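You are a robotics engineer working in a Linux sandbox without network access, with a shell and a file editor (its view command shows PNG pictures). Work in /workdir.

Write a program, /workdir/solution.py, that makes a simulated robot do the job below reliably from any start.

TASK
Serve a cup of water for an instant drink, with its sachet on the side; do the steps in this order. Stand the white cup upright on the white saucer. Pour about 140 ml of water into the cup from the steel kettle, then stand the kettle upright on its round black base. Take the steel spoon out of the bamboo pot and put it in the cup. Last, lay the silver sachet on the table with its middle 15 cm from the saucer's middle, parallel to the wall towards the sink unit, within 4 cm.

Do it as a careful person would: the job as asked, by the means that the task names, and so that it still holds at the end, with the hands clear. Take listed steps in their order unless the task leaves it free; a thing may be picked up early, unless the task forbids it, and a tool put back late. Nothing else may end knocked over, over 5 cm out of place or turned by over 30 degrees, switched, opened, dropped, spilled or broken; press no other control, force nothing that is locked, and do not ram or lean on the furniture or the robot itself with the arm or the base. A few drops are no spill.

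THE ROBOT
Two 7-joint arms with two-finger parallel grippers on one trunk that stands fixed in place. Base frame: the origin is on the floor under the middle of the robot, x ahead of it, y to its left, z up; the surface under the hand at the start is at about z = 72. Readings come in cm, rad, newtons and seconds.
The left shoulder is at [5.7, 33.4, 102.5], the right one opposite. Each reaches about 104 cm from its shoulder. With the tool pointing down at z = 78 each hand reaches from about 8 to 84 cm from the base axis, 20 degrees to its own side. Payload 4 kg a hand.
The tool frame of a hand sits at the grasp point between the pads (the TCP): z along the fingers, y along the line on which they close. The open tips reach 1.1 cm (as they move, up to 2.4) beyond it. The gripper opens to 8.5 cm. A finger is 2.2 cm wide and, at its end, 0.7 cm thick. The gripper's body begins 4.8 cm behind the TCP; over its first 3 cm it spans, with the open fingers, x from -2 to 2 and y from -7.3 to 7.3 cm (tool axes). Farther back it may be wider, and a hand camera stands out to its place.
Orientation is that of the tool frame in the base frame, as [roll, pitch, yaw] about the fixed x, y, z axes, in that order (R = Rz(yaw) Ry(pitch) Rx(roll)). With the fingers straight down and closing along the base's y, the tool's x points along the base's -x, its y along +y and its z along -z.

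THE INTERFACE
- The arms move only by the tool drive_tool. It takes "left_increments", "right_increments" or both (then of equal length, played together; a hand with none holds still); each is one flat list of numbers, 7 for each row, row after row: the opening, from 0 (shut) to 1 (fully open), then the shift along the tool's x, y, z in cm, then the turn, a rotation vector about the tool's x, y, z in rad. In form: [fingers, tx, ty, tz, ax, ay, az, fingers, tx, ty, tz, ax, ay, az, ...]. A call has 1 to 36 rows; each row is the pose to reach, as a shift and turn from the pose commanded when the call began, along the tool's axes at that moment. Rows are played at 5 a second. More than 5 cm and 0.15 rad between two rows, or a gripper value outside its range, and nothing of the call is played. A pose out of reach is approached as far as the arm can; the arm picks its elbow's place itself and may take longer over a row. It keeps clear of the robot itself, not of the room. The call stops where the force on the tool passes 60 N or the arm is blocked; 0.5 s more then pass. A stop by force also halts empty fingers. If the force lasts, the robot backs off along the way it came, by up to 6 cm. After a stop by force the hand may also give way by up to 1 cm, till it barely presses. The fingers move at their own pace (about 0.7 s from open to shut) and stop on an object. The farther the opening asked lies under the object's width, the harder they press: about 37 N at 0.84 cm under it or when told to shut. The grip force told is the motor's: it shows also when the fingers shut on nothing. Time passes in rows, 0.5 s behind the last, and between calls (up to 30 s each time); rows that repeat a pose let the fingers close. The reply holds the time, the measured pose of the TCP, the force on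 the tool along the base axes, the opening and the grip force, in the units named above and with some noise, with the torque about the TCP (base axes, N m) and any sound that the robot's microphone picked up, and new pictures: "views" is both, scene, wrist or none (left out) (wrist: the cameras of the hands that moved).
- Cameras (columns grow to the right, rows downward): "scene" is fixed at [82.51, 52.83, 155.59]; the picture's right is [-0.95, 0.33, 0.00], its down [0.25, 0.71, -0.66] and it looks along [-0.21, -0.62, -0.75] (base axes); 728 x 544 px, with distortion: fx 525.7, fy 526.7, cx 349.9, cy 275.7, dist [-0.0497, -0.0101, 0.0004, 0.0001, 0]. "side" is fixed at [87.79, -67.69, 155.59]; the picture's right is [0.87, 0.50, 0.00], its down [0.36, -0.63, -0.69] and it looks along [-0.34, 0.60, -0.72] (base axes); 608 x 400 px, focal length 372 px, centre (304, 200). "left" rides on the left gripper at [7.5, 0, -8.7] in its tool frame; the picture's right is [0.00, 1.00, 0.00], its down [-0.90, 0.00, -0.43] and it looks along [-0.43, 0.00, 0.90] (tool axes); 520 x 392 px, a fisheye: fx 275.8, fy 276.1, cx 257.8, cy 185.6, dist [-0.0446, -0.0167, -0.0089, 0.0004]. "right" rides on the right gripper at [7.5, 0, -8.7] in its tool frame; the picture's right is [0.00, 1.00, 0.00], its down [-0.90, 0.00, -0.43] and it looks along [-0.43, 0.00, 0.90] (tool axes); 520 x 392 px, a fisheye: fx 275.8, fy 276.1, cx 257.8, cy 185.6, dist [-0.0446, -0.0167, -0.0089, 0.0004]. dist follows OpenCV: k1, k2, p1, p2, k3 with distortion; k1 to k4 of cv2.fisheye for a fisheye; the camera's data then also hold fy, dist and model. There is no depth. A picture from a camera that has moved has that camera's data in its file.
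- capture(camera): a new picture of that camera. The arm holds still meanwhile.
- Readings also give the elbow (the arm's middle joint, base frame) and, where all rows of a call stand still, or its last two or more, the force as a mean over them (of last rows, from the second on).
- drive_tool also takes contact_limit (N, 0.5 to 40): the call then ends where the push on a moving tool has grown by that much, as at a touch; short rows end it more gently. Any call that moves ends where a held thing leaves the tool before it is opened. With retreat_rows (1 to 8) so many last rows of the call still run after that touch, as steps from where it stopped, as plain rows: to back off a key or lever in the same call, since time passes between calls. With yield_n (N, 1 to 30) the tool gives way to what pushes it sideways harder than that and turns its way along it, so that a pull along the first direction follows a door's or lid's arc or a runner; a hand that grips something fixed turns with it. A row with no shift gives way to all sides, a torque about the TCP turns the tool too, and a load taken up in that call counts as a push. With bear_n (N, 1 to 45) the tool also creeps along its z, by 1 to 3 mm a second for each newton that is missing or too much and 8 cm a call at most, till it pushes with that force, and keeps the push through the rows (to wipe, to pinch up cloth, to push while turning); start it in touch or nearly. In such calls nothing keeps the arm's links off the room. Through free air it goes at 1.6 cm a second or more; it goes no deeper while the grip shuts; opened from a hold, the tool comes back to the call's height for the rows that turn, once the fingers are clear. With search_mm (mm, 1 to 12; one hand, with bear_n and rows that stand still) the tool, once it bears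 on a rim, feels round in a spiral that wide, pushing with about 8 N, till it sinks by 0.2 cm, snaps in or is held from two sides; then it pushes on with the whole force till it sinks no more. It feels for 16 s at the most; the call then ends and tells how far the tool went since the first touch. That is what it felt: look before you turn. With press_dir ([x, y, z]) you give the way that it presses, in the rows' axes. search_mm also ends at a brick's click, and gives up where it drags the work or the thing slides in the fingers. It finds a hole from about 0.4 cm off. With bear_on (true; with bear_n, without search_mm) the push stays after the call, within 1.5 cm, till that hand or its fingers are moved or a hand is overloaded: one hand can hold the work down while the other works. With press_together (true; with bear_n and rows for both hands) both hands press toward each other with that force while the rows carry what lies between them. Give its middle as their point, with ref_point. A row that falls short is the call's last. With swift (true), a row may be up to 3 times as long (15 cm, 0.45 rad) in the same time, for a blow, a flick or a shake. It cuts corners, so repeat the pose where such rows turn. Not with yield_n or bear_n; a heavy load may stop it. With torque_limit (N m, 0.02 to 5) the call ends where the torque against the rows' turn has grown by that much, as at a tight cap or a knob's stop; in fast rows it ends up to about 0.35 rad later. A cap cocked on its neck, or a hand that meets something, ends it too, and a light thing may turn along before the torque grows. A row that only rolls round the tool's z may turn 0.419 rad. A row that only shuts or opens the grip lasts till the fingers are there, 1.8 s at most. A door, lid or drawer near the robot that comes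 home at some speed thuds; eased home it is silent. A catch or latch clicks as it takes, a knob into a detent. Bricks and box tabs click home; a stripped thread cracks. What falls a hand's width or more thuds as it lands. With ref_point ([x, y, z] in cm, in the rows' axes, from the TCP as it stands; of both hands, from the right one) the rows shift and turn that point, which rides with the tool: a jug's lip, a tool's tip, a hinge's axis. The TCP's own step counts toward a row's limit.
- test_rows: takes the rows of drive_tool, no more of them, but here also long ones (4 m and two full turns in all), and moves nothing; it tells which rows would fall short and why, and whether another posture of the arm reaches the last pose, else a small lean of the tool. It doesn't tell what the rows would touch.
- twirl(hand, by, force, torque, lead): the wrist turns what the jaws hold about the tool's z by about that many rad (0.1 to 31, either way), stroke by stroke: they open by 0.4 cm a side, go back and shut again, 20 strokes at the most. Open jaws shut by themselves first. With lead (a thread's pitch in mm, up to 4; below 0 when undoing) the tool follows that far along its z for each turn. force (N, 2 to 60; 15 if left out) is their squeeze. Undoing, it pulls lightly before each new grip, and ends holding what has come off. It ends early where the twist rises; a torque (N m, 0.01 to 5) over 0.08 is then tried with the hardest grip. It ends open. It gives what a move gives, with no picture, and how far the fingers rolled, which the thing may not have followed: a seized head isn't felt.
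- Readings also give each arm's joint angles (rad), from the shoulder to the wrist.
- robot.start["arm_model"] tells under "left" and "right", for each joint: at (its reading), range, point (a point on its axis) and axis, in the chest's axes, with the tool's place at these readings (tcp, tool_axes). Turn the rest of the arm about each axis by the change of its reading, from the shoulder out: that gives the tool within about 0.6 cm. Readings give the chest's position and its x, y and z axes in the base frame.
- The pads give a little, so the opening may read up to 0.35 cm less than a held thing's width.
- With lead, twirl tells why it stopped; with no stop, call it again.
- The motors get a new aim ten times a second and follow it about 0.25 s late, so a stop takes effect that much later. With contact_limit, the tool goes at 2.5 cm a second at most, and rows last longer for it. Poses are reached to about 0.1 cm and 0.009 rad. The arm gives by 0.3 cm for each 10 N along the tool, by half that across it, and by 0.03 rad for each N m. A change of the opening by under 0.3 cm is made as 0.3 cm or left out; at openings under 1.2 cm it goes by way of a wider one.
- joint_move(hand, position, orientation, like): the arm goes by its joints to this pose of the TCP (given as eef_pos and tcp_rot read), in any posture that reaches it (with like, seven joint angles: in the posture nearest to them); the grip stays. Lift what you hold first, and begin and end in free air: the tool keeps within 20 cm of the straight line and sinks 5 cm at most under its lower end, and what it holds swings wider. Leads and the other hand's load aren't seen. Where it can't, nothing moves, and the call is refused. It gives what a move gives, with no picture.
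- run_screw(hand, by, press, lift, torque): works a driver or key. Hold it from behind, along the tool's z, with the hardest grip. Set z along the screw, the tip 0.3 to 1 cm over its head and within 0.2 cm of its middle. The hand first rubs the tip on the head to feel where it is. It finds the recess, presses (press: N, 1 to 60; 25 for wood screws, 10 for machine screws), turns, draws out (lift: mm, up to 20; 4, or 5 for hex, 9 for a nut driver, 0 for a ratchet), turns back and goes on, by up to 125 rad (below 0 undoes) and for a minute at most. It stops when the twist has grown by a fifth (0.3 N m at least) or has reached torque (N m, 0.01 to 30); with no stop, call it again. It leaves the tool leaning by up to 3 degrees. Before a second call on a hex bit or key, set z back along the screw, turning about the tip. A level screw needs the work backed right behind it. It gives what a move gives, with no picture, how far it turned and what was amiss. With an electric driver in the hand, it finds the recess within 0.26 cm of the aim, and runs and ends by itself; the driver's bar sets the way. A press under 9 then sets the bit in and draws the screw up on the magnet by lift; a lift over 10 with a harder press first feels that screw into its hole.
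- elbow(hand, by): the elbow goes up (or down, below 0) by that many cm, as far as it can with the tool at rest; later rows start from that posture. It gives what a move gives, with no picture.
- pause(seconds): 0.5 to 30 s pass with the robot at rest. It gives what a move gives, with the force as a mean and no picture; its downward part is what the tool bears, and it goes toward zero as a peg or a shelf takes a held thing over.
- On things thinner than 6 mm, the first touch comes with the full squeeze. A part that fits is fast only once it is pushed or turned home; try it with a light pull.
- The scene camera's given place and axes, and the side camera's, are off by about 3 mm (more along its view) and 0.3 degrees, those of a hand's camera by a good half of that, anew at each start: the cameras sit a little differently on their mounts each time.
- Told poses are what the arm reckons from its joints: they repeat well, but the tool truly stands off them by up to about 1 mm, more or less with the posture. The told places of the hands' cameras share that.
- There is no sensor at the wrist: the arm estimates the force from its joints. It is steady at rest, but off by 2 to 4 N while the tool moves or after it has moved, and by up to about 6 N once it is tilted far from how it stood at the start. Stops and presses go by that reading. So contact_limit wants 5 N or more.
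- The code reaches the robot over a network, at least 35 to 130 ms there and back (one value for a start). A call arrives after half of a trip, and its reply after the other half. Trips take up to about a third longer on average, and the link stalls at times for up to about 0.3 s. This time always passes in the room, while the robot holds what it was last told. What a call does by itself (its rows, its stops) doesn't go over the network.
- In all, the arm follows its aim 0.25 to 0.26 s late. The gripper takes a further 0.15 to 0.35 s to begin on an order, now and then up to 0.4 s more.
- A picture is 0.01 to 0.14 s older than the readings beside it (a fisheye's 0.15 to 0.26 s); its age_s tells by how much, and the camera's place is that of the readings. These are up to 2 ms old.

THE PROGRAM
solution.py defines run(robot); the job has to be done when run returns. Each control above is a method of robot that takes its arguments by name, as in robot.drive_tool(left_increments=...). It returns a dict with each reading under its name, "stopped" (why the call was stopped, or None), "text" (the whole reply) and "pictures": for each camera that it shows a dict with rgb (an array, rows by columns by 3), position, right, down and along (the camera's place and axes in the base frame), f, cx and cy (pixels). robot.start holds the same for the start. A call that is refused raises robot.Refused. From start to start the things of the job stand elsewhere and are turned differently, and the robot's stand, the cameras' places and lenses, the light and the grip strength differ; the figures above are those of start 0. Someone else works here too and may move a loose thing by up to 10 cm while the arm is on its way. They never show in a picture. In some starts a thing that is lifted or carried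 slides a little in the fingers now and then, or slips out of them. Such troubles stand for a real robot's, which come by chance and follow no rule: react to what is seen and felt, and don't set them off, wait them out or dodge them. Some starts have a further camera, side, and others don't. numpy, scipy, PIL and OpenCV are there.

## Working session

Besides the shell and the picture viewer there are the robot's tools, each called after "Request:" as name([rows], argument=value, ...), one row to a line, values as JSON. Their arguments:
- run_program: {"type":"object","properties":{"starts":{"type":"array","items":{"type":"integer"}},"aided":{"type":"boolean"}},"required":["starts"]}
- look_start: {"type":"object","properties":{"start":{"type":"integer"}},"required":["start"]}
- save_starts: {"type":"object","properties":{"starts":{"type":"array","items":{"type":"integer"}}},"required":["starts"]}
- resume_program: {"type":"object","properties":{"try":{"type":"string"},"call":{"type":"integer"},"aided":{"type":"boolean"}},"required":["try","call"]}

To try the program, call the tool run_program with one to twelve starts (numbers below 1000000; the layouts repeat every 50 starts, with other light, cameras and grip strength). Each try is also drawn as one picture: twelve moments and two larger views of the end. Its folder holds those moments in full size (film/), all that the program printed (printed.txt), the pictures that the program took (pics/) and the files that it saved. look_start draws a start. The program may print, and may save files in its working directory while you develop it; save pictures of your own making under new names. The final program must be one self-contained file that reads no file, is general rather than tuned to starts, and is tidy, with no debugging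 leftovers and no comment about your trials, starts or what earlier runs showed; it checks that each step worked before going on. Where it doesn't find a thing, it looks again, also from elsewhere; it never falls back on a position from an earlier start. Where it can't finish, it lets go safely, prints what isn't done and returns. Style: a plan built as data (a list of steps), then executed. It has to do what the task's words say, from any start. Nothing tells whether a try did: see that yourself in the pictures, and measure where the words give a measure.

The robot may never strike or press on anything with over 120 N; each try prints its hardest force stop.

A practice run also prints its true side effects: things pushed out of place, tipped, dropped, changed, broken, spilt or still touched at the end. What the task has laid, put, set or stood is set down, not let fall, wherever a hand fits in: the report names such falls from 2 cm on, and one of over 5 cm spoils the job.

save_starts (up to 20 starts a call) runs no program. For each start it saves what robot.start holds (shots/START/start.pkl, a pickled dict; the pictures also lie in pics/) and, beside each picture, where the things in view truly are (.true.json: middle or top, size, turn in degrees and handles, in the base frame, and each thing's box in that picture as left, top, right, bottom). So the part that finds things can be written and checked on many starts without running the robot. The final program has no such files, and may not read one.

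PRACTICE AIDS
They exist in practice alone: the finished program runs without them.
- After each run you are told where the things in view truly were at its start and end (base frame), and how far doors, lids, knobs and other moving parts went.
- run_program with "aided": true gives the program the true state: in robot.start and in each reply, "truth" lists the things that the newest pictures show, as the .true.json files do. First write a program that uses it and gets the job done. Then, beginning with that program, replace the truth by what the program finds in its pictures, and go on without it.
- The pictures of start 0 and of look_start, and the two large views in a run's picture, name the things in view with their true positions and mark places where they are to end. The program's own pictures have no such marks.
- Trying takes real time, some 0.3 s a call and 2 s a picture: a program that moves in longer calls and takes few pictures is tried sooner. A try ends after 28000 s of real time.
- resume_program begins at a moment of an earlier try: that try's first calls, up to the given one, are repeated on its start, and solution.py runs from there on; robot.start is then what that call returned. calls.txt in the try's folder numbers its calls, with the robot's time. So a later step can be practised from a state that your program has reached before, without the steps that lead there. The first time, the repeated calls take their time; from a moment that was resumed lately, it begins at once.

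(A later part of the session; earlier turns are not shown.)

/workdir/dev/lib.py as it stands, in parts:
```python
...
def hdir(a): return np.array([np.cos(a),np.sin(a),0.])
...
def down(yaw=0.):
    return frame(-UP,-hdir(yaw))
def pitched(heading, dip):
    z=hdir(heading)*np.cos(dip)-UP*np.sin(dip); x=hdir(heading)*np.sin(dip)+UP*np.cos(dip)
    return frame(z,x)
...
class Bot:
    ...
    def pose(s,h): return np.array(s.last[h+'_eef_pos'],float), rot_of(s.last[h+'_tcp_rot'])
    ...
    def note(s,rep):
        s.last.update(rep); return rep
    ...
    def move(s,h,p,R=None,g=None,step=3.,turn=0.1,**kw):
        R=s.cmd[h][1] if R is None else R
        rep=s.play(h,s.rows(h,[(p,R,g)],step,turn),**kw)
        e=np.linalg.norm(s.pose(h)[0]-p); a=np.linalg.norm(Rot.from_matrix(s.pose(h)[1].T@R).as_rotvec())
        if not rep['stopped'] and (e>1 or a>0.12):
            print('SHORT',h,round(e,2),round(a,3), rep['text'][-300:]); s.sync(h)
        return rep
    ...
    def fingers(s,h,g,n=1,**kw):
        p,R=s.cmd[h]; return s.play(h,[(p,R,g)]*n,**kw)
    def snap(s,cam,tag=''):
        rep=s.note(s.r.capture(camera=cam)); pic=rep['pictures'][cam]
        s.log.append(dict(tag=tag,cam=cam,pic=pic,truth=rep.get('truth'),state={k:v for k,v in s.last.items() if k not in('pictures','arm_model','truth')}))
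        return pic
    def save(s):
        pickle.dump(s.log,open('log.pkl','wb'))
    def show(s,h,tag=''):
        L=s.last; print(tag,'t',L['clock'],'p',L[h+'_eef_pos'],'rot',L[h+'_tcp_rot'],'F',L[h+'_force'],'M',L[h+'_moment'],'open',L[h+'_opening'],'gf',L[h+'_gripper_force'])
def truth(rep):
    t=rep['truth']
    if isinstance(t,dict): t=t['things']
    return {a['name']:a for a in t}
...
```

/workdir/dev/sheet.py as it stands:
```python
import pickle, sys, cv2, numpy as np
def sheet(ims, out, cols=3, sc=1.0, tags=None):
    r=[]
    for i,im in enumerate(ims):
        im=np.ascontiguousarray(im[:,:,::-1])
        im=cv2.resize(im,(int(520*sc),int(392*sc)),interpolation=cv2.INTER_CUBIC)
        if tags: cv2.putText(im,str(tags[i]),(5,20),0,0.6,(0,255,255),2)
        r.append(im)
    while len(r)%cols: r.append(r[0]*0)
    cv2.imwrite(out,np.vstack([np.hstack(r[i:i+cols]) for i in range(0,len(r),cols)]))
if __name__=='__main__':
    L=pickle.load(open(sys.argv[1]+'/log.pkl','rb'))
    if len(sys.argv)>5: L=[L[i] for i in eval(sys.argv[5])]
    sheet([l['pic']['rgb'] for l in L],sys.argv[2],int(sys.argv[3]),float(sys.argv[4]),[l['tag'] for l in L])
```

View /workdir/pics/a.png

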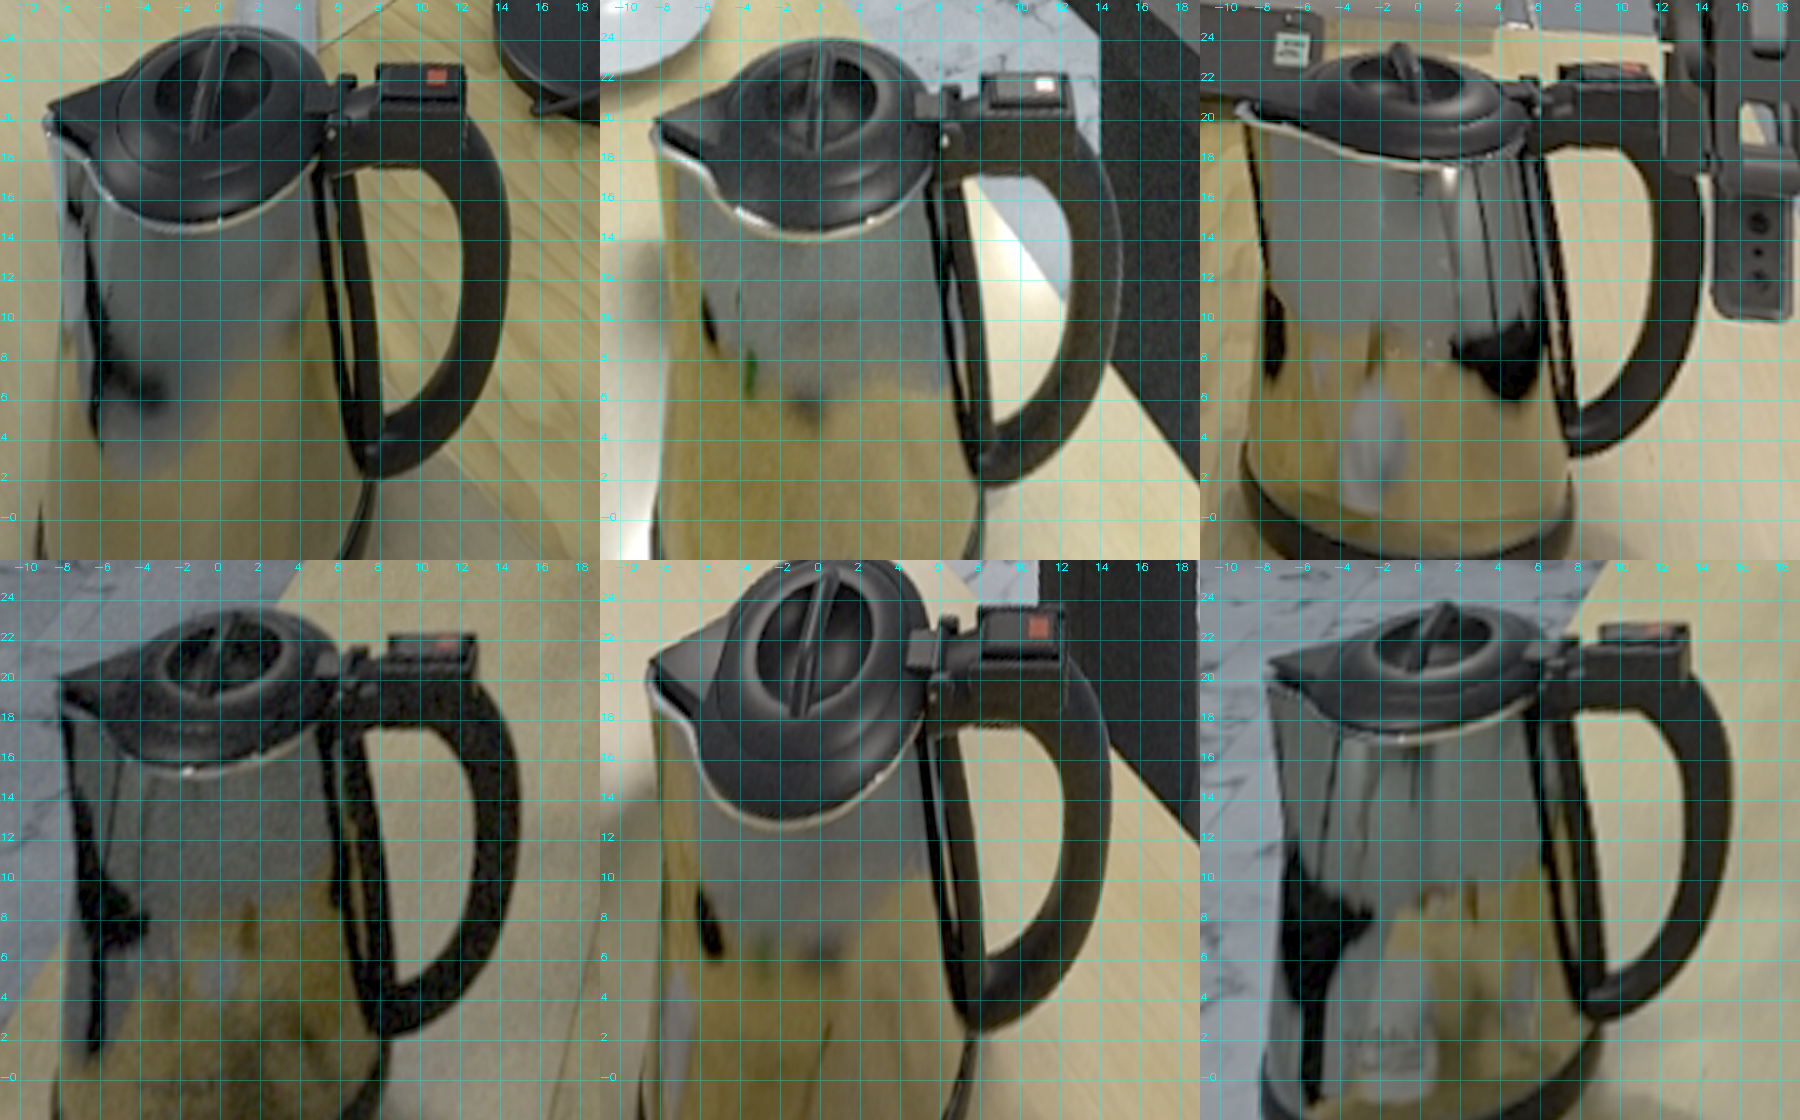

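```bash
cd /workdir; cat > dev/e2.py <<'E'
def run(robot):
    b=Bot(robot)
    T=truth(robot.start)
    def tr(names,cam='scene',tag=''):
        b.snap(cam,tag); t=truth(b.last)
        for n in names: print('   ',n,t.get(n))
        return t
    a=np.radians(T['cup']['yaw']); c=np.array(T['cup']['centre'])-1.35*hdir(a); c[2]=72
    S=np.array(T['saucer']['centre']); S[2]=72
    R=down(0); off=np.array([0,-4.4,0])
    b.move('left',c+off+[0,0,16],R,g=0.4)
    b.snap('left','precup')
    b.move('left',c+off+[0,0,5.2],step=2,contact_limit=10); b.show('left','at cup')
    b.fingers('left',0); b.show('left','grip'); tr(['cup'],'left','cupgrip')
    b.move('left',c+off+[0,0,12],step=2); b.show('left','lift'); tr(['cup'],'left','cuplift')
    b.move('right',[44,-25,112])
    b.move('left',S+off+[0,0,12])
    b.move('left',S+off+[0,0,7],step=2); b.show('left','above')
    rep=b.move('left',S+off+[0,0,5],step=0.3,contact_limit=6); b.show('left','down'); print(rep['text'])
    tr(['cup','saucer'],'left','cupdown')
    b.fingers('left',0.4); b.move('left',S+off+[0,0,16]); tr(['cup','saucer'],'left','cupfree')
    b.move('left',S+[0,22,34])
    a=np.radians(T['electric kettle']['yaw']); k=np.array(T['electric kettle']['centre'])-3.45*hdir(a); k[2]=72
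    R=pitched(a+np.pi,np.radians(15)); H=k+13.4*hdir(a)+[0,0,13.5]
    b.move('right',[46,-35,112],down(-1.6))
    b.move('right',k+20*hdir(a)+[0,0,36],pitched(a+np.pi,np.radians(60))); b.show('right'); print(b.last['right_joint angles'])
    b.move('right',H-10*R[:,2],R); b.show('right'); print(b.last['right_joint angles'])
    b.move('right',H,R,step=1.5,contact_limit=10); b.show('right','at handle')
    b.note(robot.pause(seconds=1)); b.show('right','pause')
    b.fingers('right',0); b.show('right','grip'); tr(['electric kettle'],'right','kgrip')
    b.move('right',H+[0,0,6],step=1); b.show('right','lift'); tr(['electric kettle'],'right','klift')
    b.note(robot.pause(seconds=2)); b.show('right','pause'); tr(['electric kettle'],'side','klift')
    b.move('right',H+[0,0,12],step=1); b.show('right','lift'); tr(['electric kettle'],'right','klift')
    b.note(robot.pause(seconds=5)); b.show('right','pause'); tr(['electric kettle'],'side','klift')
    b.save()
E
cat dev/lib.py dev/e2.py > solution.py
```

```text
(no output)
```

Request:
run_program(starts=[0], aided=true)

```text
start 0: the program ran to its end; ended at 51 s after 31 calls; force stops 0; side effects: kettle tipped; spilled 33 ml or g; kettle is still touched; something was spilt; picture: runs/005_start0/film.png
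truly, at the start (base frame, cm): cup middle [64.8, 25.8, 75.0], turned 114.0 degrees; saucer middle [48.3, 7.2, 72.9], turned -90.0 degrees; electric kettle middle [49.8, -36.2, 82.9], turned -114.0 degrees; kettle base top [95.8, -25.8, 73.6], turned 162.0 degrees; spoon middle [78.7, 21.1, 79.9], turned 142.0 degrees; drink sachet middle [80.5, 3.9, 72.5], turned -63.0 degrees; pale worktable top top [77.7, -9.0, 72.0], turned -90.0 degrees; kettle lid middle [51.2, -33.0, 92.6], turned to -0.0 degrees (shut 0.0, open 78.0); kettle switch middle [46.8, -42.7, 93.7], turned to 0.0 degrees (shut 0.0, open 14.0)
truly, at the end (base frame, cm): cup middle [47.9, 7.9, 75.5], turned 113.0 degrees; saucer middle [48.3, 7.2, 72.9], turned -90.0 degrees; electric kettle middle [46.0, -44.6, 87.6], turned -113.0 degrees; kettle base top [95.8, -25.8, 73.6], turned 162.0 degrees; spoon middle [78.7, 21.1, 79.9], turned 141.0 degrees; drink sachet middle [80.5, 3.9, 72.5], turned -63.0 degrees; pale worktable top top [77.7, -9.0, 72.0], turned -90.0 degrees; kettle switch middle [48.8, -38.4, 98.7], turned to -0.0 degrees (shut 0.0, open 14.0); kettle lid middle [50.1, -35.2, 88.6], turned to -0.0 degrees (shut 0.0, open 78.0); bamboo pot middle [80.0, 20.0, 77.0], turned -90.0 degrees
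truly, parts that move: kettle lid turns from 0 (shut) to 78 (open) degrees: -0 at the start, -0 to -0 on the way, -0 at the end; kettle switch turns from 0 (shut) to 14 (open) degrees: 0 at the start, 0 to 0 on the way, -0 at the end; kitchen scale tare button slides from 0 (shut) to 2 (open) mm: -0 at the start, -0 to -0 on the way, -0 at the end
8]}
    cup {'name': 'cup', 'centre': [47.9, 7.9, 75.5], 'size': [12.1, 9.4, 6.0], 'yaw': 113.0, 'tilt': 0, 'foot_top_z': [72.5, 78.5], 'handles': [[45.7, 13.1, 76.7]]}
    saucer {'name': 'saucer', 'centre': [48.3, 7.2, 72.9], 'size': [14.7, 14.3, 1.8], 'yaw': -90.0, 'tilt': 0, 'foot_top_z': [72.0, 73.8]}
 t 28.7 p [43.05, -51.3, 107.93] rot [3.138, -0.526, 1.154] F [1.1, 1.6, -1.8] M [-0.02, 0.21, 0.12] open 8.51 gf 0.0
[-0.878, 0.346, -0.089, 1.464, -0.457, 1.541, 2.007]
 t 30.9 p [41.76, -54.11, 88.01] rot [3.131, -1.311, 1.161] F [1.0, -2.1, -3.3] M [0.75, 0.24, 0.42] open 8.51 gf 0.1
[-1.232, 1.091, -0.194, 1.497, -0.737, 1.593, 2.627]
at handle t 35.4 p [45.77, -45.19, 85.47] rot [3.133, -1.307, 1.161] F [0.7, -1.3, -3.4] M [0.8, 0.17, 0.29] open 8.51 gf 0.1
pause t 37.0 p [45.74, -45.24, 85.48] rot [3.135, -1.307, 1.159] F [0.5, -1.3, -3.7] M [0.83, 0.12, 0.26] open 8.51 gf 0.0
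grip t 38.5 p [45.74, -45.24, 85.48] rot [3.135, -1.307, 1.159] F [0.4, -1.1, -3.5] M [0.88, 0.21, 0.13] open 2.85 gf 36.6
    electric kettle {'name': 'electric kettle', 'centre': [49.8, -36.2, 82.9], 'size': [23.5, 16.6, 21.7], 'yaw': -114.0, 'tilt': 0, 'foot_top_z': [72.0, 93.7], 'handles': [[45.5, -45.7, 84.5]]}
lift t 40.4 p [45.76, -45.26, 91.46] rot [3.136, -1.304, 1.155] F [1.3, -0.7, -11.4] M [0.87, 0.3, 0.41] open 2.85 gf 36.8
    electric kettle {'name': 'electric kettle', 'centre': [49.2, -37.7, 85.8], 'size': [23.5, 16.6, 21.7], 'yaw': -114.0, 'tilt': 18, 'foot_top_z': [71.9, 99.8], 'handles': [[45.3, -46.3, 90.6]]}
pause t 43.0 p [45.76, -45.26, 91.46] rot [3.136, -1.305, 1.157] F [1.1, -1.3, -10.2] M [0.9, 0.28, 0.38] open 2.85 gf 36.6
    electric kettle {'name': 'electric kettle', 'centre': [49.2, -37.7, 85.8], 'size': [23.5, 16.6, 21.7], 'yaw': -114.0, 'tilt': 18, 'foot_top_z': [71.9, 99.8], 'handles': [[45.3, -46.3, 90.6]]}
lift t 45.0 p [45.78, -45.21, 97.36] rot [3.135, -1.316, 1.159] F [1.3, -0.7, -16.5] M [1.26, -0.02, 0.29] open 2.89 gf 37.1
    electric kettle {'name': 'electric kettle', 'centre': [46.0, -44.5, 87.6], 'size': [23.5, 16.6, 21.7], 'yaw': -113.0, 'tilt': 65, 'foot_top_z': [72.3, 103.0], 'handles': [[44.8, -47.3, 97.8]]}
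pause t 50.6 p [45.78, -45.24, 97.39] rot [3.135, -1.312, 1.157] F [0.6, -1.0, -16.3] M [1.06, 0.15, 0.18] open 2.92 gf 36.3
    electric kettle {'name': 'electric kettle', 'centre': [46.0, -44.6, 87.6], 'size': [23.5, 16.6, 21.7], 'yaw': -113.0, 'tilt': 65, 'foot_top_z': [72.3, 102.9], 'handles': [[44.8, -47.4, 97.8]]}
```

```bash
cd /workdir; head -c 4200 runs/005_start0/printed.txt | tail -c 4200 | cut -c1-260;  python3 dev/sheet.py runs/005_start0 pics/a.png 4 0.95
```

```text
at cup t 7.7 p [65.4, 20.21, 77.17] rot [-3.14, 0.002, 3.141] F [0.6, -0.8, 0.2] M [0.07, -0.09, 0.07] open 3.44 gf 0.1
grip t 9.1 p [65.51, 20.36, 77.52] rot [3.129, 0.005, -3.14] F [0.2, -0.1, 3.7] M [0.5, -0.04, -0.05] open 0.7 gf 36.2
    cup {'name': 'cup', 'centre': [65.0, 25.7, 75.1], 'size': [12.1, 9.4, 6.0], 'yaw': 113.0, 'tilt': 3, 'foot_top_z': [71.6, 78.6], 'handles': [[62.9, 31.0, 75.9]]}
lift t 10.5 p [65.32, 20.15, 84.01] rot [-3.137, 0.002, -3.141] F [0.8, -1.4, -3.8] M [0.21, 0.03, -0.07] open 0.7 gf 37.4
    cup {'name': 'cup', 'centre': [64.9, 25.5, 81.4], 'size': [12.1, 9.4, 6.0], 'yaw': 112.0, 'tilt': 5, 'foot_top_z': [77.7, 85.1], 'handles': [[62.7, 30.8, 82.1]]}
above t 15.7 p [48.25, 2.82, 78.97] rot [-3.138, 0.002, 3.141] F [-0.4, -1.8, -2.9] M [0.07, -0.13, 0.0] open 0.7 gf 36.9
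STOP left stopped in row 5 (left hand): the force on the tool changed by as much as was asked; the commanded pose now lies on the row's line, as far along as the tool got
down t 17.2 p [48.32, 2.8, 78.2] rot [-3.138, 0.002, 3.141] F [0.0, -1.4, -1.3] M [0.18, -0.2, 0.04] open 0.7 gf 36.8
clock: 17.2
left_eef_pos: [48.32, 2.8, 78.2]
left_tcp_rot: [-3.138, 0.002, 3.141]
left_force: [0.0, -1.4, -1.3]
left_moment: [0.18, -0.2, 0.04]
left_opening: 0.7
left_gripper_force: 36.8
left_joint angles: [0.222, 0.932, -0.702, 1.56, 0.71, 0.915, 1.972]
left_elbow: [38.89, 26.3, 127.9]
right_eef_pos: [44.02, -24.96, 111.99]
right_tcp_rot: [3.142, 0.0, 3.141]
right_force: [0.2, 0.5, 0.5]
right_moment: [-0.13, 0.04, -0.14]
right_opening: 8.51
right_gripper_force: 0.1
right_joint angles: [-0.274, 0.227, -0.623, 1.408, 0.133, 1.548, 2.801]
right_elbow: [14.59, -36.08, 143.61]
left joints allow a turn about the tool's z of: [1.396, -6.283]
chest position: [-0.01, -0.02, 102.48]
chest axes: [[1.0, 0.0, 0.0], [0.0, 1.0, 0.0], [0.0, 0.0, 1.0]]
stopped in row 5 (left hand): the force on the tool changed by as much as was asked; the commanded pose now lies on the row's line, as far along as the tool got
    cup {'name': 'cup', 'centre': [47.9, 8.1, 75.6], 'size': [12.1, 9.4, 6.0], 'yaw': 112.0, 'tilt': 5, 'foot_top_z': [71.9, 79.3], 'handles': [[45.7, 13.4, 76.3]]}
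    saucer {'name': 'saucer', 'centre': [48.3, 7.2, 72.9], 'size': [14.7, 14.3, 1.8], 'yaw': -90.0, 'tilt': 0, 'foot_top_z': [72.0, 73.8]}
    cup {'name': 'cup', 'centre': [47.9, 7.9, 75.5], 'size': [12.1, 9.4, 6.0], 'yaw': 113.0, 'tilt': 0, 'foot_top_z': [72.5, 78.5], 'handles': [[45.7, 13.1, 76.7]]}
    saucer {'name': 'saucer', 'centre': [48.3, 7.2, 72.9], 'size': [14.7, 14.3, 1.8], 'yaw': -90.0, 'tilt': 0, 'foot_top_z': [72.0, 73.8]}
 t 28.7 p [43.05, -51.3, 107.93] rot [3.138, -0.526, 1.154] F [1.1, 1.6, -1.8] M [-0.02, 0.21, 0.12] open 8.51 gf 0.0
[-0.878, 0.346, -0.089, 1.464, -0.457, 1.541, 2.007]
 t 30.9 p [41.76, -54.11, 88.01] rot [3.131, -1.311, 1.161] F [1.0, -2.1, -3.3] M [0.75, 0.24, 0.42] open 8.51 gf 0.1
[-1.232, 1.091, -0.194, 1.497, -0.737, 1.593, 2.627]
at handle t 35.4 p [45.77, -45.19, 85.47] rot [3.133, -1.307, 1.161] F [0.7, -1.3, -3.4] M [0.8, 0.17, 0.29] open 8.51 gf 0.1
pause t 37.0 p [45.74, -45.24, 85.48] rot [3.135, -1.307, 1.159] F [0.5, -1.3, -3.7] M [0.83, 0.12, 0.26] open 8.51 gf 0.0
grip t 38.5 p [45.74, -45.24, 85.48] rot [3.135, -1.307, 1.159] F [0.4, -1.1, -3.5] M [0.88, 0.21, 0.13] open 2.85 gf 36.6
    electric kettle {'name': 'electric kettle', 'centre': [49.8, -36.2, 82.9], 'size': [23.5, 16.6, 21.7], 'yaw': -114.0, 'tilt': 0, 'foot_top_z': [72.0, 93.7], 'handles': [[45.5, -45.7, 84.5]]}
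lift t 40.4 p [45.76, -45.26, 91.46] rot [3.136, -1.304, 1.155] F [1.3, -0.7, -11.4] M [0.87, 0.3, 0.41] open 2.85 gf 36.8
    electric kettle {'name': 'electric kettle', 'centre': [49.2, -37.7, 85.8], 'size': [23.5, 16.6, 21.7], 'yaw': -114.0, 'tilt': 18, 'foot_top_z': [71.9, 99.8], 'handles': [[45.3, -46.3, 90.6]]}
pause t 43.0 p [45.76, -45.26, 91.46] rot [3.136, -1.305, 1.157] F [1.1, -1.3, -10.2] M [0.9, 0.28, 0.38] open 2.85 gf 36.6
    electric kettle {'name': 'electric kettle', 'centre': [49.2, -37.7, 85.8], 'size': [23.5, 16.6, 21.7], 'yaw': -114.0, 'tilt': 18, 'foot_top_z': [71.9, 99.8], 'handles': [[45.3, -46.3, 90.6]]}
lift t 45.0 p [45.78, -45.21, 9
```

View /workdir/pics/a.png

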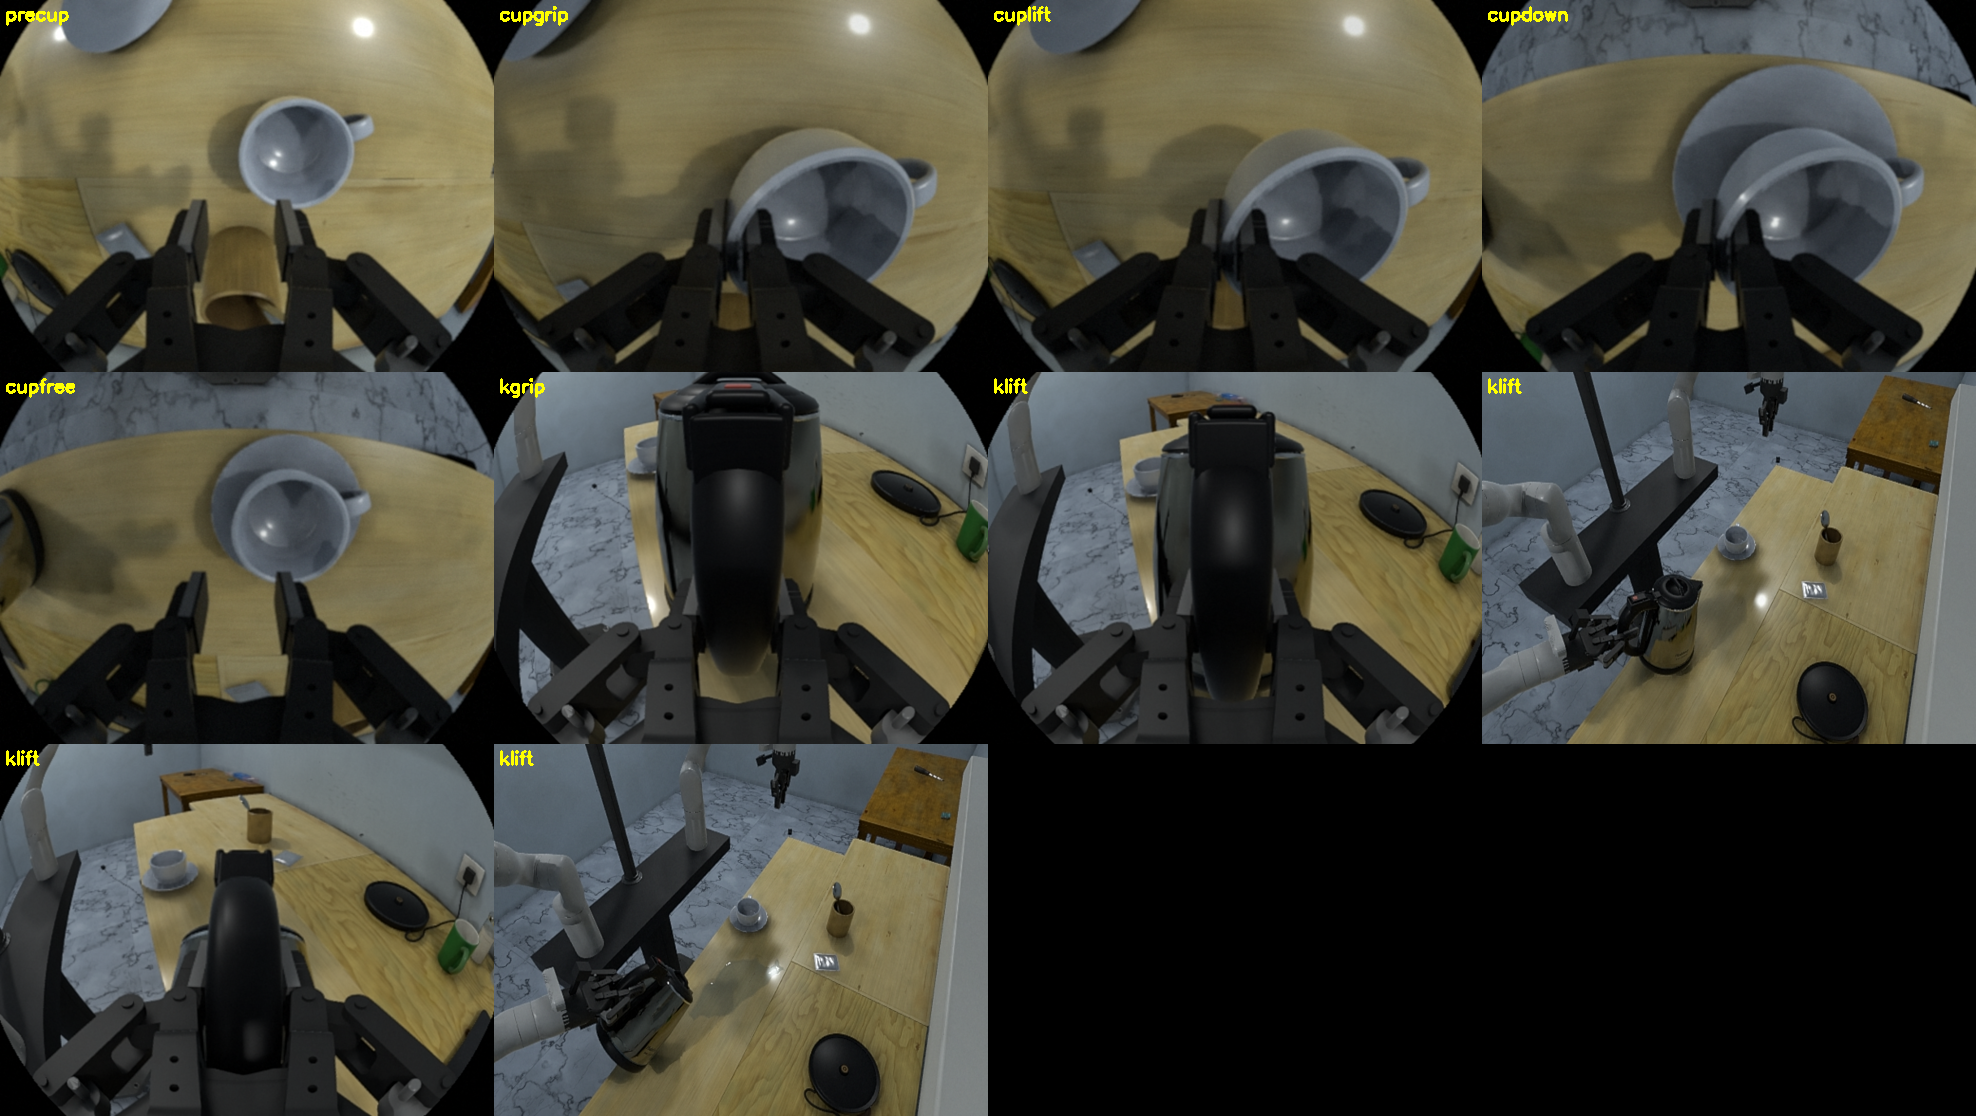

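```bash
cd /workdir; cat > dev/e3.py <<'E'
def run(robot):
    b=Bot(robot)
    T=truth(robot.start)
    def ket(cam='right',tag=''):
        b.snap(cam,tag); t=truth(b.last)
        if 'electric kettle' not in t: b.snap('scene',tag); t=truth(b.last)
        K=t['electric kettle']; print('     K',K['centre'],'yaw',K['yaw'],'tilt',K['tilt'],K['foot_top_z'],'sw',t.get('kettle switch',{}).get('now'))
        a=np.radians(K['yaw']); k=np.array(K['centre'])-3.45*hdir(a); k[2]=72
        return k,a
    b.move('right',[46,-35,112],down(-1.6))
    k,a=ket()
    b.move('right',k+24*hdir(a)+[0,0,36],pitched(a+np.pi,np.radians(60)))
    for zg,dip in [(19.3,0),(19.3,-12),(18.8,10),(16.5,0),(13,0)]:
        print('=== ',zg,dip)
        R=pitched(a+np.pi,np.radians(dip)); H=k+9*hdir(a)+[0,0,zg]
        b.move('right',H-10*R[:,2],R,g=0.75)
        b.move('right',H-3*R[:,2],R)
        b.move('right',H+2*R[:,2],R,step=0.25,contact_limit=5); b.show('right','at handle')
        p=b.pose('right')[0]; print('  r',(p-k)@hdir(a),'z',p[2]-72)
        k1,a1=ket(tag='touch'); print('  r',(p-k1)@hdir(a))
        if (p-k1)@hdir(a)<8.3: p=p+(8.3-(p-k1)@hdir(a))*hdir(a); b.move('right',p)
        b.fingers('right',0); b.show('right','grip'); ket(tag='grip')
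        b.move('right',p+[0,0,3],step=1); b.show('right','lift'); ket(tag='lift3')
        b.move('right',p+[0,0,6],step=1); b.show('right','lift'); ket('side','lift6')
        b.note(robot.pause(seconds=4)); b.show('right','pause'); ket(tag='wait')
        b.move('right',p,step=0.5); b.show('right','down')
        b.fingers('right',0.75)
        b.move('right',p-10*R[:,2]); k,a=ket(tag='free')
    b.save()
E
cat dev/lib.py dev/e3.py > solution.py
```

```text
(no output)
```

Request:
run_program(starts=[0], aided=true)

```text
start 0: the program ran to its end; ended at 111 s after 83 calls; force stops 0; side effects: none; picture: runs/006_start0/film.png
truly, at the start (base frame, cm): cup middle [64.8, 25.8, 75.0], turned 114.0 degrees; saucer middle [48.3, 7.2, 72.9], turned -90.0 degrees; electric kettle middle [49.8, -36.2, 82.9], turned -114.0 degrees; kettle base top [95.8, -25.8, 73.6], turned 162.0 degrees; spoon middle [78.7, 21.1, 79.9], turned 142.0 degrees; drink sachet middle [80.5, 3.9, 72.5], turned -63.0 degrees; pale worktable top top [77.7, -9.0, 72.0], turned -90.0 degrees; kettle lid middle [51.2, -33.0, 92.6], turned to -0.0 degrees (shut 0.0, open 78.0); kettle switch middle [46.8, -42.7, 93.7], turned to 0.0 degrees (shut 0.0, open 14.0)
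truly, at the end (base frame, cm): cup middle [64.8, 25.8, 75.0], turned 114.0 degrees; saucer middle [48.3, 7.2, 72.9], turned -90.0 degrees; electric kettle middle [51.1, -33.7, 82.9], turned -115.0 degrees; kettle base top [95.8, -25.8, 73.6], turned 162.0 degrees; spoon middle [78.7, 21.1, 79.9], turned 142.0 degrees; drink sachet middle [80.5, 3.9, 72.5], turned -63.0 degrees; pale worktable top top [77.7, -9.0, 72.0], turned -90.0 degrees; kettle switch middle [48.1, -40.2, 93.7], turned to 0.0 degrees (shut 0.0, open 14.0); kettle lid middle [52.6, -30.6, 92.6], turned to -0.0 degrees (shut 0.0, open 78.0); kitchen scale tare button middle [73.4, -75.5, 73.9], slid to -0.0 (shut 0.0, open 0.2)
truly, parts that move: kettle lid turns from 0 (shut) to 78 (open) degrees: -0 at the start, -0 to -0 on the way, -0 at the end; kettle switch turns from 0 (shut) to 14 (open) degrees: 0 at the start, 0 to 0 on the way, 0 at the end; kitchen scale tare button slides from 0 (shut) to 2 (open) mm: -0 at the start, -0 to -0 on the way, -0 at the end
07, 0.15, 0.15] open 6.4 gf 0.2
  r 10.174628233668168 z 15.519999999999996
     K [50.9, -34.0, 82.9] yaw -114.0 tilt 0 [72.0, 93.7] sw 0.0
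  r 10.265982779432429
grip t 77.8 p [48.17, -40.25, 87.51] rot [-3.067, -1.546, 1.076] F [-0.6, -2.5, -4.8] M [1.07, 0.07, 0.17] open 3.18 gf 23.4
     K [50.9, -34.0, 82.9] yaw -114.0 tilt 0 [72.0, 93.7] sw 0.0
lift t 79.0 p [48.17, -40.21, 90.31] rot [-2.995, -1.541, 1.006] F [0.5, 0.3, -15.1] M [1.21, 0.12, 0.16] open 3.11 gf 23.9
     K [50.7, -34.5, 84.3] yaw -114.0 tilt 7 [71.9, 96.6] sw -0.0
lift t 80.3 p [48.16, -40.29, 93.46] rot [-3.121, -1.523, 1.129] F [-0.2, -2.7, -18.3] M [0.12, 0.39, 0.25] open 3.11 gf 23.7
     K [50.6, -34.8, 87.2] yaw -114.0 tilt 9 [74.6, 99.8] sw -0.0
pause t 84.9 p [48.16, -40.28, 93.4] rot [-3.014, -1.545, 1.021] F [0.5, -2.3, -16.6] M [0.02, 0.61, 0.19] open 3.11 gf 24.0
     K [50.7, -34.7, 87.3] yaw -114.0 tilt 8 [74.9, 99.7] sw -0.0
down t 87.9 p [48.13, -40.27, 87.73] rot [0.1, -1.559, -2.091] F [-1.1, -3.8, -6.8] M [1.26, 0.0, 0.43] open 3.07 gf 23.8
     K [51.0, -34.0, 82.9] yaw -115.0 tilt 0 [72.0, 93.7] sw 0.0
===  13 0
STOP right stopped in row 10 (right hand): the force on the tool changed by as much as was asked; the commanded pose now lies on the row's line, as far along as the tool got
at handle t 95.4 p [48.13, -40.09, 85.0] rot [-0.593, -1.569, -1.415] F [0.2, -2.5, -5.2] M [1.25, 0.06, 0.27] open 6.36 gf 0.0
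  r 10.182328834249008 z 13.0
     K [51.2, -33.6, 82.9] yaw -115.0 tilt 0 [72.0, 93.7] sw 0.0
  r 10.629375601411807
grip t 96.8 p [48.15, -40.13, 85.0] rot [-0.553, -1.571, -1.456] F [0.1, -3.7, -5.0] M [1.19, 0.07, 0.11] open 2.92 gf 24.7
     K [51.2, -33.6, 82.9] yaw -115.0 tilt 0 [72.0, 93.7] sw 0.0
lift t 98.1 p [48.08, -40.12, 87.88] rot [-0.642, -1.565, -1.368] F [1.2, 0.3, -13.3] M [1.32, 0.05, 0.15] open 2.81 gf 25.1
     K [51.2, -33.7, 84.2] yaw -116.0 tilt 7 [72.0, 96.4] sw 0.0
lift t 99.3 p [48.1, -40.13, 90.98] rot [-2.642, -1.567, 0.633] F [1.4, -1.9, -15.1] M [1.1, 0.11, 0.33] open 2.96 gf 24.1
     K [50.8, -34.5, 85.6] yaw -115.0 tilt 16 [71.9, 99.4] sw -0.0
pause t 103.9 p [48.08, -40.14, 90.98] rot [0.696, -1.571, -2.705] F [0.8, -2.0, -14.3] M [1.17, 0.12, 0.33] open 2.96 gf 23.7
     K [50.8, -34.5, 85.6] yaw -115.0 tilt 16 [71.9, 99.4] sw -0.0
down t 107.0 p [48.07, -40.24, 85.21] rot [-0.445, -1.564, -1.565] F [-0.3, -4.0, -5.2] M [1.25, -0.01, 0.28] open 2.96 gf 24.5
     K [51.1, -33.7, 82.9] yaw -115.0 tilt 0 [72.0, 93.7] sw 0.0
```

```bash
cd /workdir; d=$(ls -d runs/* | tail -1); cut -c1-200 $d/printed.txt | sed 's/rot \[[^]]*\]//' ;  python3 dev/sheet.py $d pics/a.png 6 0.62 "range(1,31)"
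```

```text
     K [49.8, -36.2, 82.9] yaw -114.0 tilt 0 [72.0, 93.7] sw 0.0
===  19.3 0
STOP right stopped in row 15 (right hand): the force on the tool changed by as much as was asked; the commanded pose now lies on the row's line, as far along as the tool got
at handle t 14.9 p [47.62, -41.33, 91.32]  F [0.7, -2.1, -4.3] M [1.02, 0.0, 0.22] open 6.44 gf 0.2
  r 9.02317407961178 z 19.319999999999993
     K [49.8, -36.1, 82.9] yaw -114.0 tilt 0 [72.0, 93.7] sw 0.0
  r 9.11452862537604
grip t 16.3 p [47.52, -41.29, 91.3]  F [-1.1, -3.0, -4.3] M [1.09, 0.1, 0.16] open 3.4 gf 36.6
     K [49.8, -36.1, 82.9] yaw -114.0 tilt 0 [72.0, 93.7] sw 0.0
lift t 17.5 p [47.56, -41.36, 94.05]  F [0.5, -3.3, -14.9] M [0.45, 0.4, 0.29] open 3.29 gf 36.9
     K [49.4, -37.1, 84.4] yaw -114.0 tilt 8 [71.9, 96.9] sw -0.0
lift t 18.9 p [47.58, -41.27, 97.29]  F [0.7, -2.0, -16.0] M [0.45, 0.42, 0.28] open 3.11 gf 36.6
     K [49.2, -37.8, 86.6] yaw -114.0 tilt 15 [73.0, 100.3] sw -0.0
pause t 23.5 p [47.58, -41.33, 97.21]  F [0.4, -1.7, -16.8] M [0.38, 0.41, 0.36] open 3.15 gf 36.9
     K [49.2, -37.9, 86.4] yaw -114.0 tilt 15 [72.7, 100.1] sw -0.0
SHORT right 1.33 0.038 force: 37.6
right_joint angles: [-1.103, 1.138, -0.304, 1.74, -0.979, 1.531, 2.759]
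right_elbow: [22.73, -67.31, 120.3]
right joints allow a turn about the tool's z of: [5.934, -1.92]
chest position: [-0.05, -0.01, 102.48]
chest axes: [[1.0, 0.0, 0.0004], [0.0, 1.0, -0.0001], [-0.0004, 0.0001, 1.0]]
down t 26.5 p [47.5, -41.32, 92.64]  F [-2.5, -7.1, 16.8] M [1.43, 0.05, 0.36] open 3.11 gf 37.6
SHORT right 1.05 0.034 ight_gripper_force: 0.1
right_joint angles: [-1.216, 1.199, -0.239, 1.524, -0.843, 1.691, 2.672]
right_elbow: [19.0, -69.89, 117.89]
right joints allow a turn about the tool's z of: [5.934, -1.745]
chest position: [-0.01, -0.02, 102.48]
chest axes: [[1.0, 0.0, 0.0], [0.0, 1.0, 0.0], [0.0, 0.0, 1.0]]
     K [50.1, -35.6, 82.9] yaw -114.0 tilt 0 [72.0, 93.7] sw 0.0
===  19.3 -12
STOP right stopped in row 10 (right hand): the force on the tool changed by as much as was asked; the commanded pose now lies on the row's line, as far along as the tool got
at handle t 34.9 p [47.44, -41.69, 91.06]  F [0.1, -3.0, -5.7] M [1.24, 0.17, 0.33] open 6.4 gf 0.0
  r 10.095411307625064 z 19.060000000000002
     K [50.1, -35.5, 82.9] yaw -114.0 tilt 0 [72.0, 93.7] sw 0.0
  r 10.186765853389325
grip t 36.3 p [47.42, -41.7, 91.06]  F [-0.5, -3.1, -5.8] M [1.26, 0.07, 0.33] open 3.37 gf 36.2
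     K [50.1, -35.5, 82.9] yaw -114.0 tilt 0 [72.0, 93.7] sw 0.0
lift t 37.5 p [47.43, -41.74, 93.85]  F [-0.6, -3.0, -15.8] M [0.81, 0.57, 0.18] open 3.26 gf 36.4
     K [49.8, -36.3, 84.4] yaw -114.0 tilt 8 [71.9, 96.8] sw -0.0
lift t 38.9 p [47.46, -41.77, 97.02]  F [0.7, -2.1, -15.9] M [0.32, 0.45, 0.35] open 3.15 gf 36.7
     K [49.5, -37.2, 86.4] yaw -114.0 tilt 16 [72.7, 100.0] sw -0.0
pause t 43.5 p [47.47, -41.72, 97.1]  F [0.0, -3.3, -15.8] M [0.83, 0.14, 0.25] open 3.15 gf 37.3
     K [49.4, -37.4, 85.9] yaw -114.0 tilt 19 [71.9, 100.0] sw -0.0
SHORT right 1.4 0.046 orce: 36.4
right_joint angles: [-1.201, 1.34, -0.469, 1.669, -0.916, 1.553, 2.744]
right_elbow: [20.21, -71.39, 112.4]
right joints allow a turn about the tool's z of: [5.934, -1.571]
chest position: [-0.05, -0.01, 102.48]
chest axes: [[1.0, 0.0, 0.0004], [0.0, 1.0, -0.0001], [-0.0004, 0.0001, 1.0]]
down t 46.6 p [47.38, -41.78, 92.46]  F [-2.4, -6.3, 15.8] M [1.38, 0.13, 0.02] open 3.15 gf 36.4
SHORT right 1.49 0.012 gripper_force: 0.0
right_joint angles: [-1.325, 1.484, -0.456, 1.4, -0.757, 1.724, 2.625]
right_elbow: [15.59, -73.8, 106.39]
right joints allow a turn about the tool's z of: [5.934, -1.396]
chest position: [-0.01, -0.02, 102.48]
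chest axes: [[1.0, -0.0001, 0.0], [0.0001, 1.0, 0.0], [0.0, 0.0, 1.0]]
     K [50.6, -34.6, 82.9] yaw -114.0 tilt 0 [72.0, 93.7] sw 0.0
===  18.8 10
STOP right stopped in row 16 (right hand): the force on the tool changed by as much as was asked; the commanded pose now lies on the row's line, as far along as the tool got
at handle t 56.7 p [48.53, -39.41, 90.77]  F [1.2, -2.0, -4.7] M [1.14, 0.12, 0.36] open 6.4 gf 0.0
  r 8.686098502427809 z 18.769999999999996
     K [50.7, -34.5, 82.9] yaw -114.0 tilt 0 [72.0, 93.7] sw 0.0
  r 8.818126712499652
grip t 58.1 p [48.51, -39.42, 90.78]  F [1.3, -2.4, -4.1] M [1.09, 0.32, 0.52] open 3.89 gf 34.5
     K [50.7, -34.5, 82.9] yaw -114.0 tilt 0 [72.0, 93.7] sw 0.0
lift t 59.4 p [48.51, -39.41, 93.5]  F [0.2, -1.0, -16.2] M [0.53, 0.4, 0.08] open 3.66 gf 35.4
     K [50.2, -35.7, 84.4] yaw -114.0 tilt 8 [71.9, 96.8] sw -0.0
lift t 60.6 p [48.5, -39.39, 96.78]  F [-0.4, -2.1, -15.1] M [0.94, 0.34, 0.22] open 3.37 gf 36.0
     K [49.5, -37.3, 86.0] yaw -114.0 tilt 19 [71.8, 100.2] sw -0.0
pause t 65.2 p [48.48, -39.43, 96.77]  F [-0.7, -2.9, -12.6] M [0.92, 0.36, 0.21] open 3.37 gf 37.2
     K [49.5, -37.3, 86.0] yaw -114.0 tilt 19 [71.8, 100.2] sw -0.0
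SHORT right 1.0 0.024 ipper_force: 36.8
right_joint angles: [-1.183, 1.068, -0.506, 1.794, -0.859, 1.248, 2.608]
right_elbow: [19.3, -67.29, 123.0]
right joints allow a turn about the tool's z of: [5.934, -2.094]
chest position: [-0.04, -0.02, 102.48]
chest axes: [[1.0, 0.0, 0.0004], [0.0, 1.0, 0.0], [-0.0004, 0.0, 1.0]]
down t 68.2 p [48.41, -39.58, 91.75]  F [-3.8, -7.4, 10.9] M [1.41, -0.07, 0.01] open 3.29 gf 36.8
     K [50.9, -34.1, 82.9] yaw -114.0 tilt 0 [72.0, 93.7] sw 0.0
===  16.5 0
STOP right stopped in row 9 (right hand): the force on the tool changed by as much as was asked; the commanded pose now lies on the row's line, as far along as the tool got
at handle t 76.4 p [48.18, -40.25, 87.52]  F [-0.8, -2.7, -4.7] M [1.07, 0.15, 0.15] open 6.4 gf 0.2
  r 10.174628233668168 z 15.519999999999996
     K [50.9, -34.0, 82.9] yaw -114.0 tilt 0 [72.0, 93.7] sw 0.0
  r 10.265982779432429
grip t 77.8 p [48.17, -40.25, 87.51]  F [-0.6, -2.5, -4.8] M [1.07, 0.07, 0.17] open 3.18 gf 23.4
     K [50.9, -34.0, 82.9] yaw -114.0 tilt 0 [72.0, 93.7] sw 0.0
lift t 79.0 p [48.17, -40.21, 90.31]  F [0.5, 0.3, -15.1] M [1.21, 0.12, 0.16] open 3.11 gf 23.9
     K [50.7, -34.5, 84.3] yaw -114.0 tilt 7 [71.9, 96.6] sw -0.0
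lift t 80.3 p [48.16, -40.29, 93.46]  F [-0.2, -2.7, -18.3] M [0.12, 0.39, 0.25] open 3.11 gf 23.7
     K [50.6, -34.8, 87.2] yaw -114.0 tilt 9 [74.6, 99.8] sw -0.0
pause t 84.9 p [48.16, -40.28, 93.4]  F [0.5, -2.3, -16.6] M [0.02, 0.61, 0.19] open 3.11 gf 24.0
     K [50.7, -34.7, 87.3] yaw -114.0 tilt 8 [74.9, 99.7] sw -0.0
down t 87.9 p [48.13, -40.27, 87.73]  F [-1.1, -3.8, -6.8] M [1.26, 0.0, 0.43] open 3.07 gf 23.8
     K [51.0, -34.0, 82.9] yaw -115.0 tilt 0 [72.0, 93.7] sw 0.0
===  13 0
STOP right stopped in row 10 (right hand): the force on the tool changed by as much as was asked; the commanded pose now lies on the row's line, as far along as the tool got
at handle t 95.4 p [48.13, -40.09, 85.0]  F [0.2, -2.5, -5.2] M [1.25, 0.06, 0.27] open 6.36 gf 0.0
  r 10.182328834249008 z 13.0
     K [51.2, -33.6, 82.9] yaw -115.0 tilt 0 [72.0, 93.7] sw 0.0
  r 10.629375601411807
grip t 96.8 p [48.15, -40.13, 85.0]  F [0.1, -3.7, -5.0] M [1.19, 0.07, 0.11] open 2.92 gf 24.7
     K [51.2, -33.6, 82.9] yaw -115.0 tilt 0 [72.0, 93.7] sw 0.0
lift t 98.1 p [48.08, -40.12, 87.88]  F [1.2, 0.3, -13.3] M [1.32, 0.05, 0.15] open 2.81 gf 25.1
     K [51.2, -33.7, 84.2] yaw -116.0 tilt 7 [72.0, 96.4] sw 0.0
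lift t 99.3 p [48.1, -40.13, 90.98]  F [1.4, -1.9, -15.1] M [1.1, 0.11, 0.33] open 2.96 gf 24.1
     K [50.8, -34.5, 85.6] yaw -115.0 tilt 16 [71.9, 99.4] sw -0.0
pause t 103.9 p [48.08, -40.14, 90.98]  F [0.8, -2.0, -14.3] M [1.17, 0.12, 0.33] open 2.96 gf 23.7
     K [50.8, -34.5, 85.6] yaw -115.0 tilt 16 [71.9, 99.4] sw -0.0
down t 107.0 p [48.07, -40.24, 85.21]  F [-0.3, -4.0, -5.2] M [1.25, -0.01, 0.28] open 2.96 gf 24.5
     K [51.1, -33.7, 82.9] yaw -115.0 tilt 0 [72.0, 93.7] sw 0.0
```

```bash
cd /workdir; d=$(ls -d runs/* | tail -1); python3 dev/sheet.py $d pics/a.png 3 1.1 "[2,4,5,20,22,23]"
```

```text
(no output)
```

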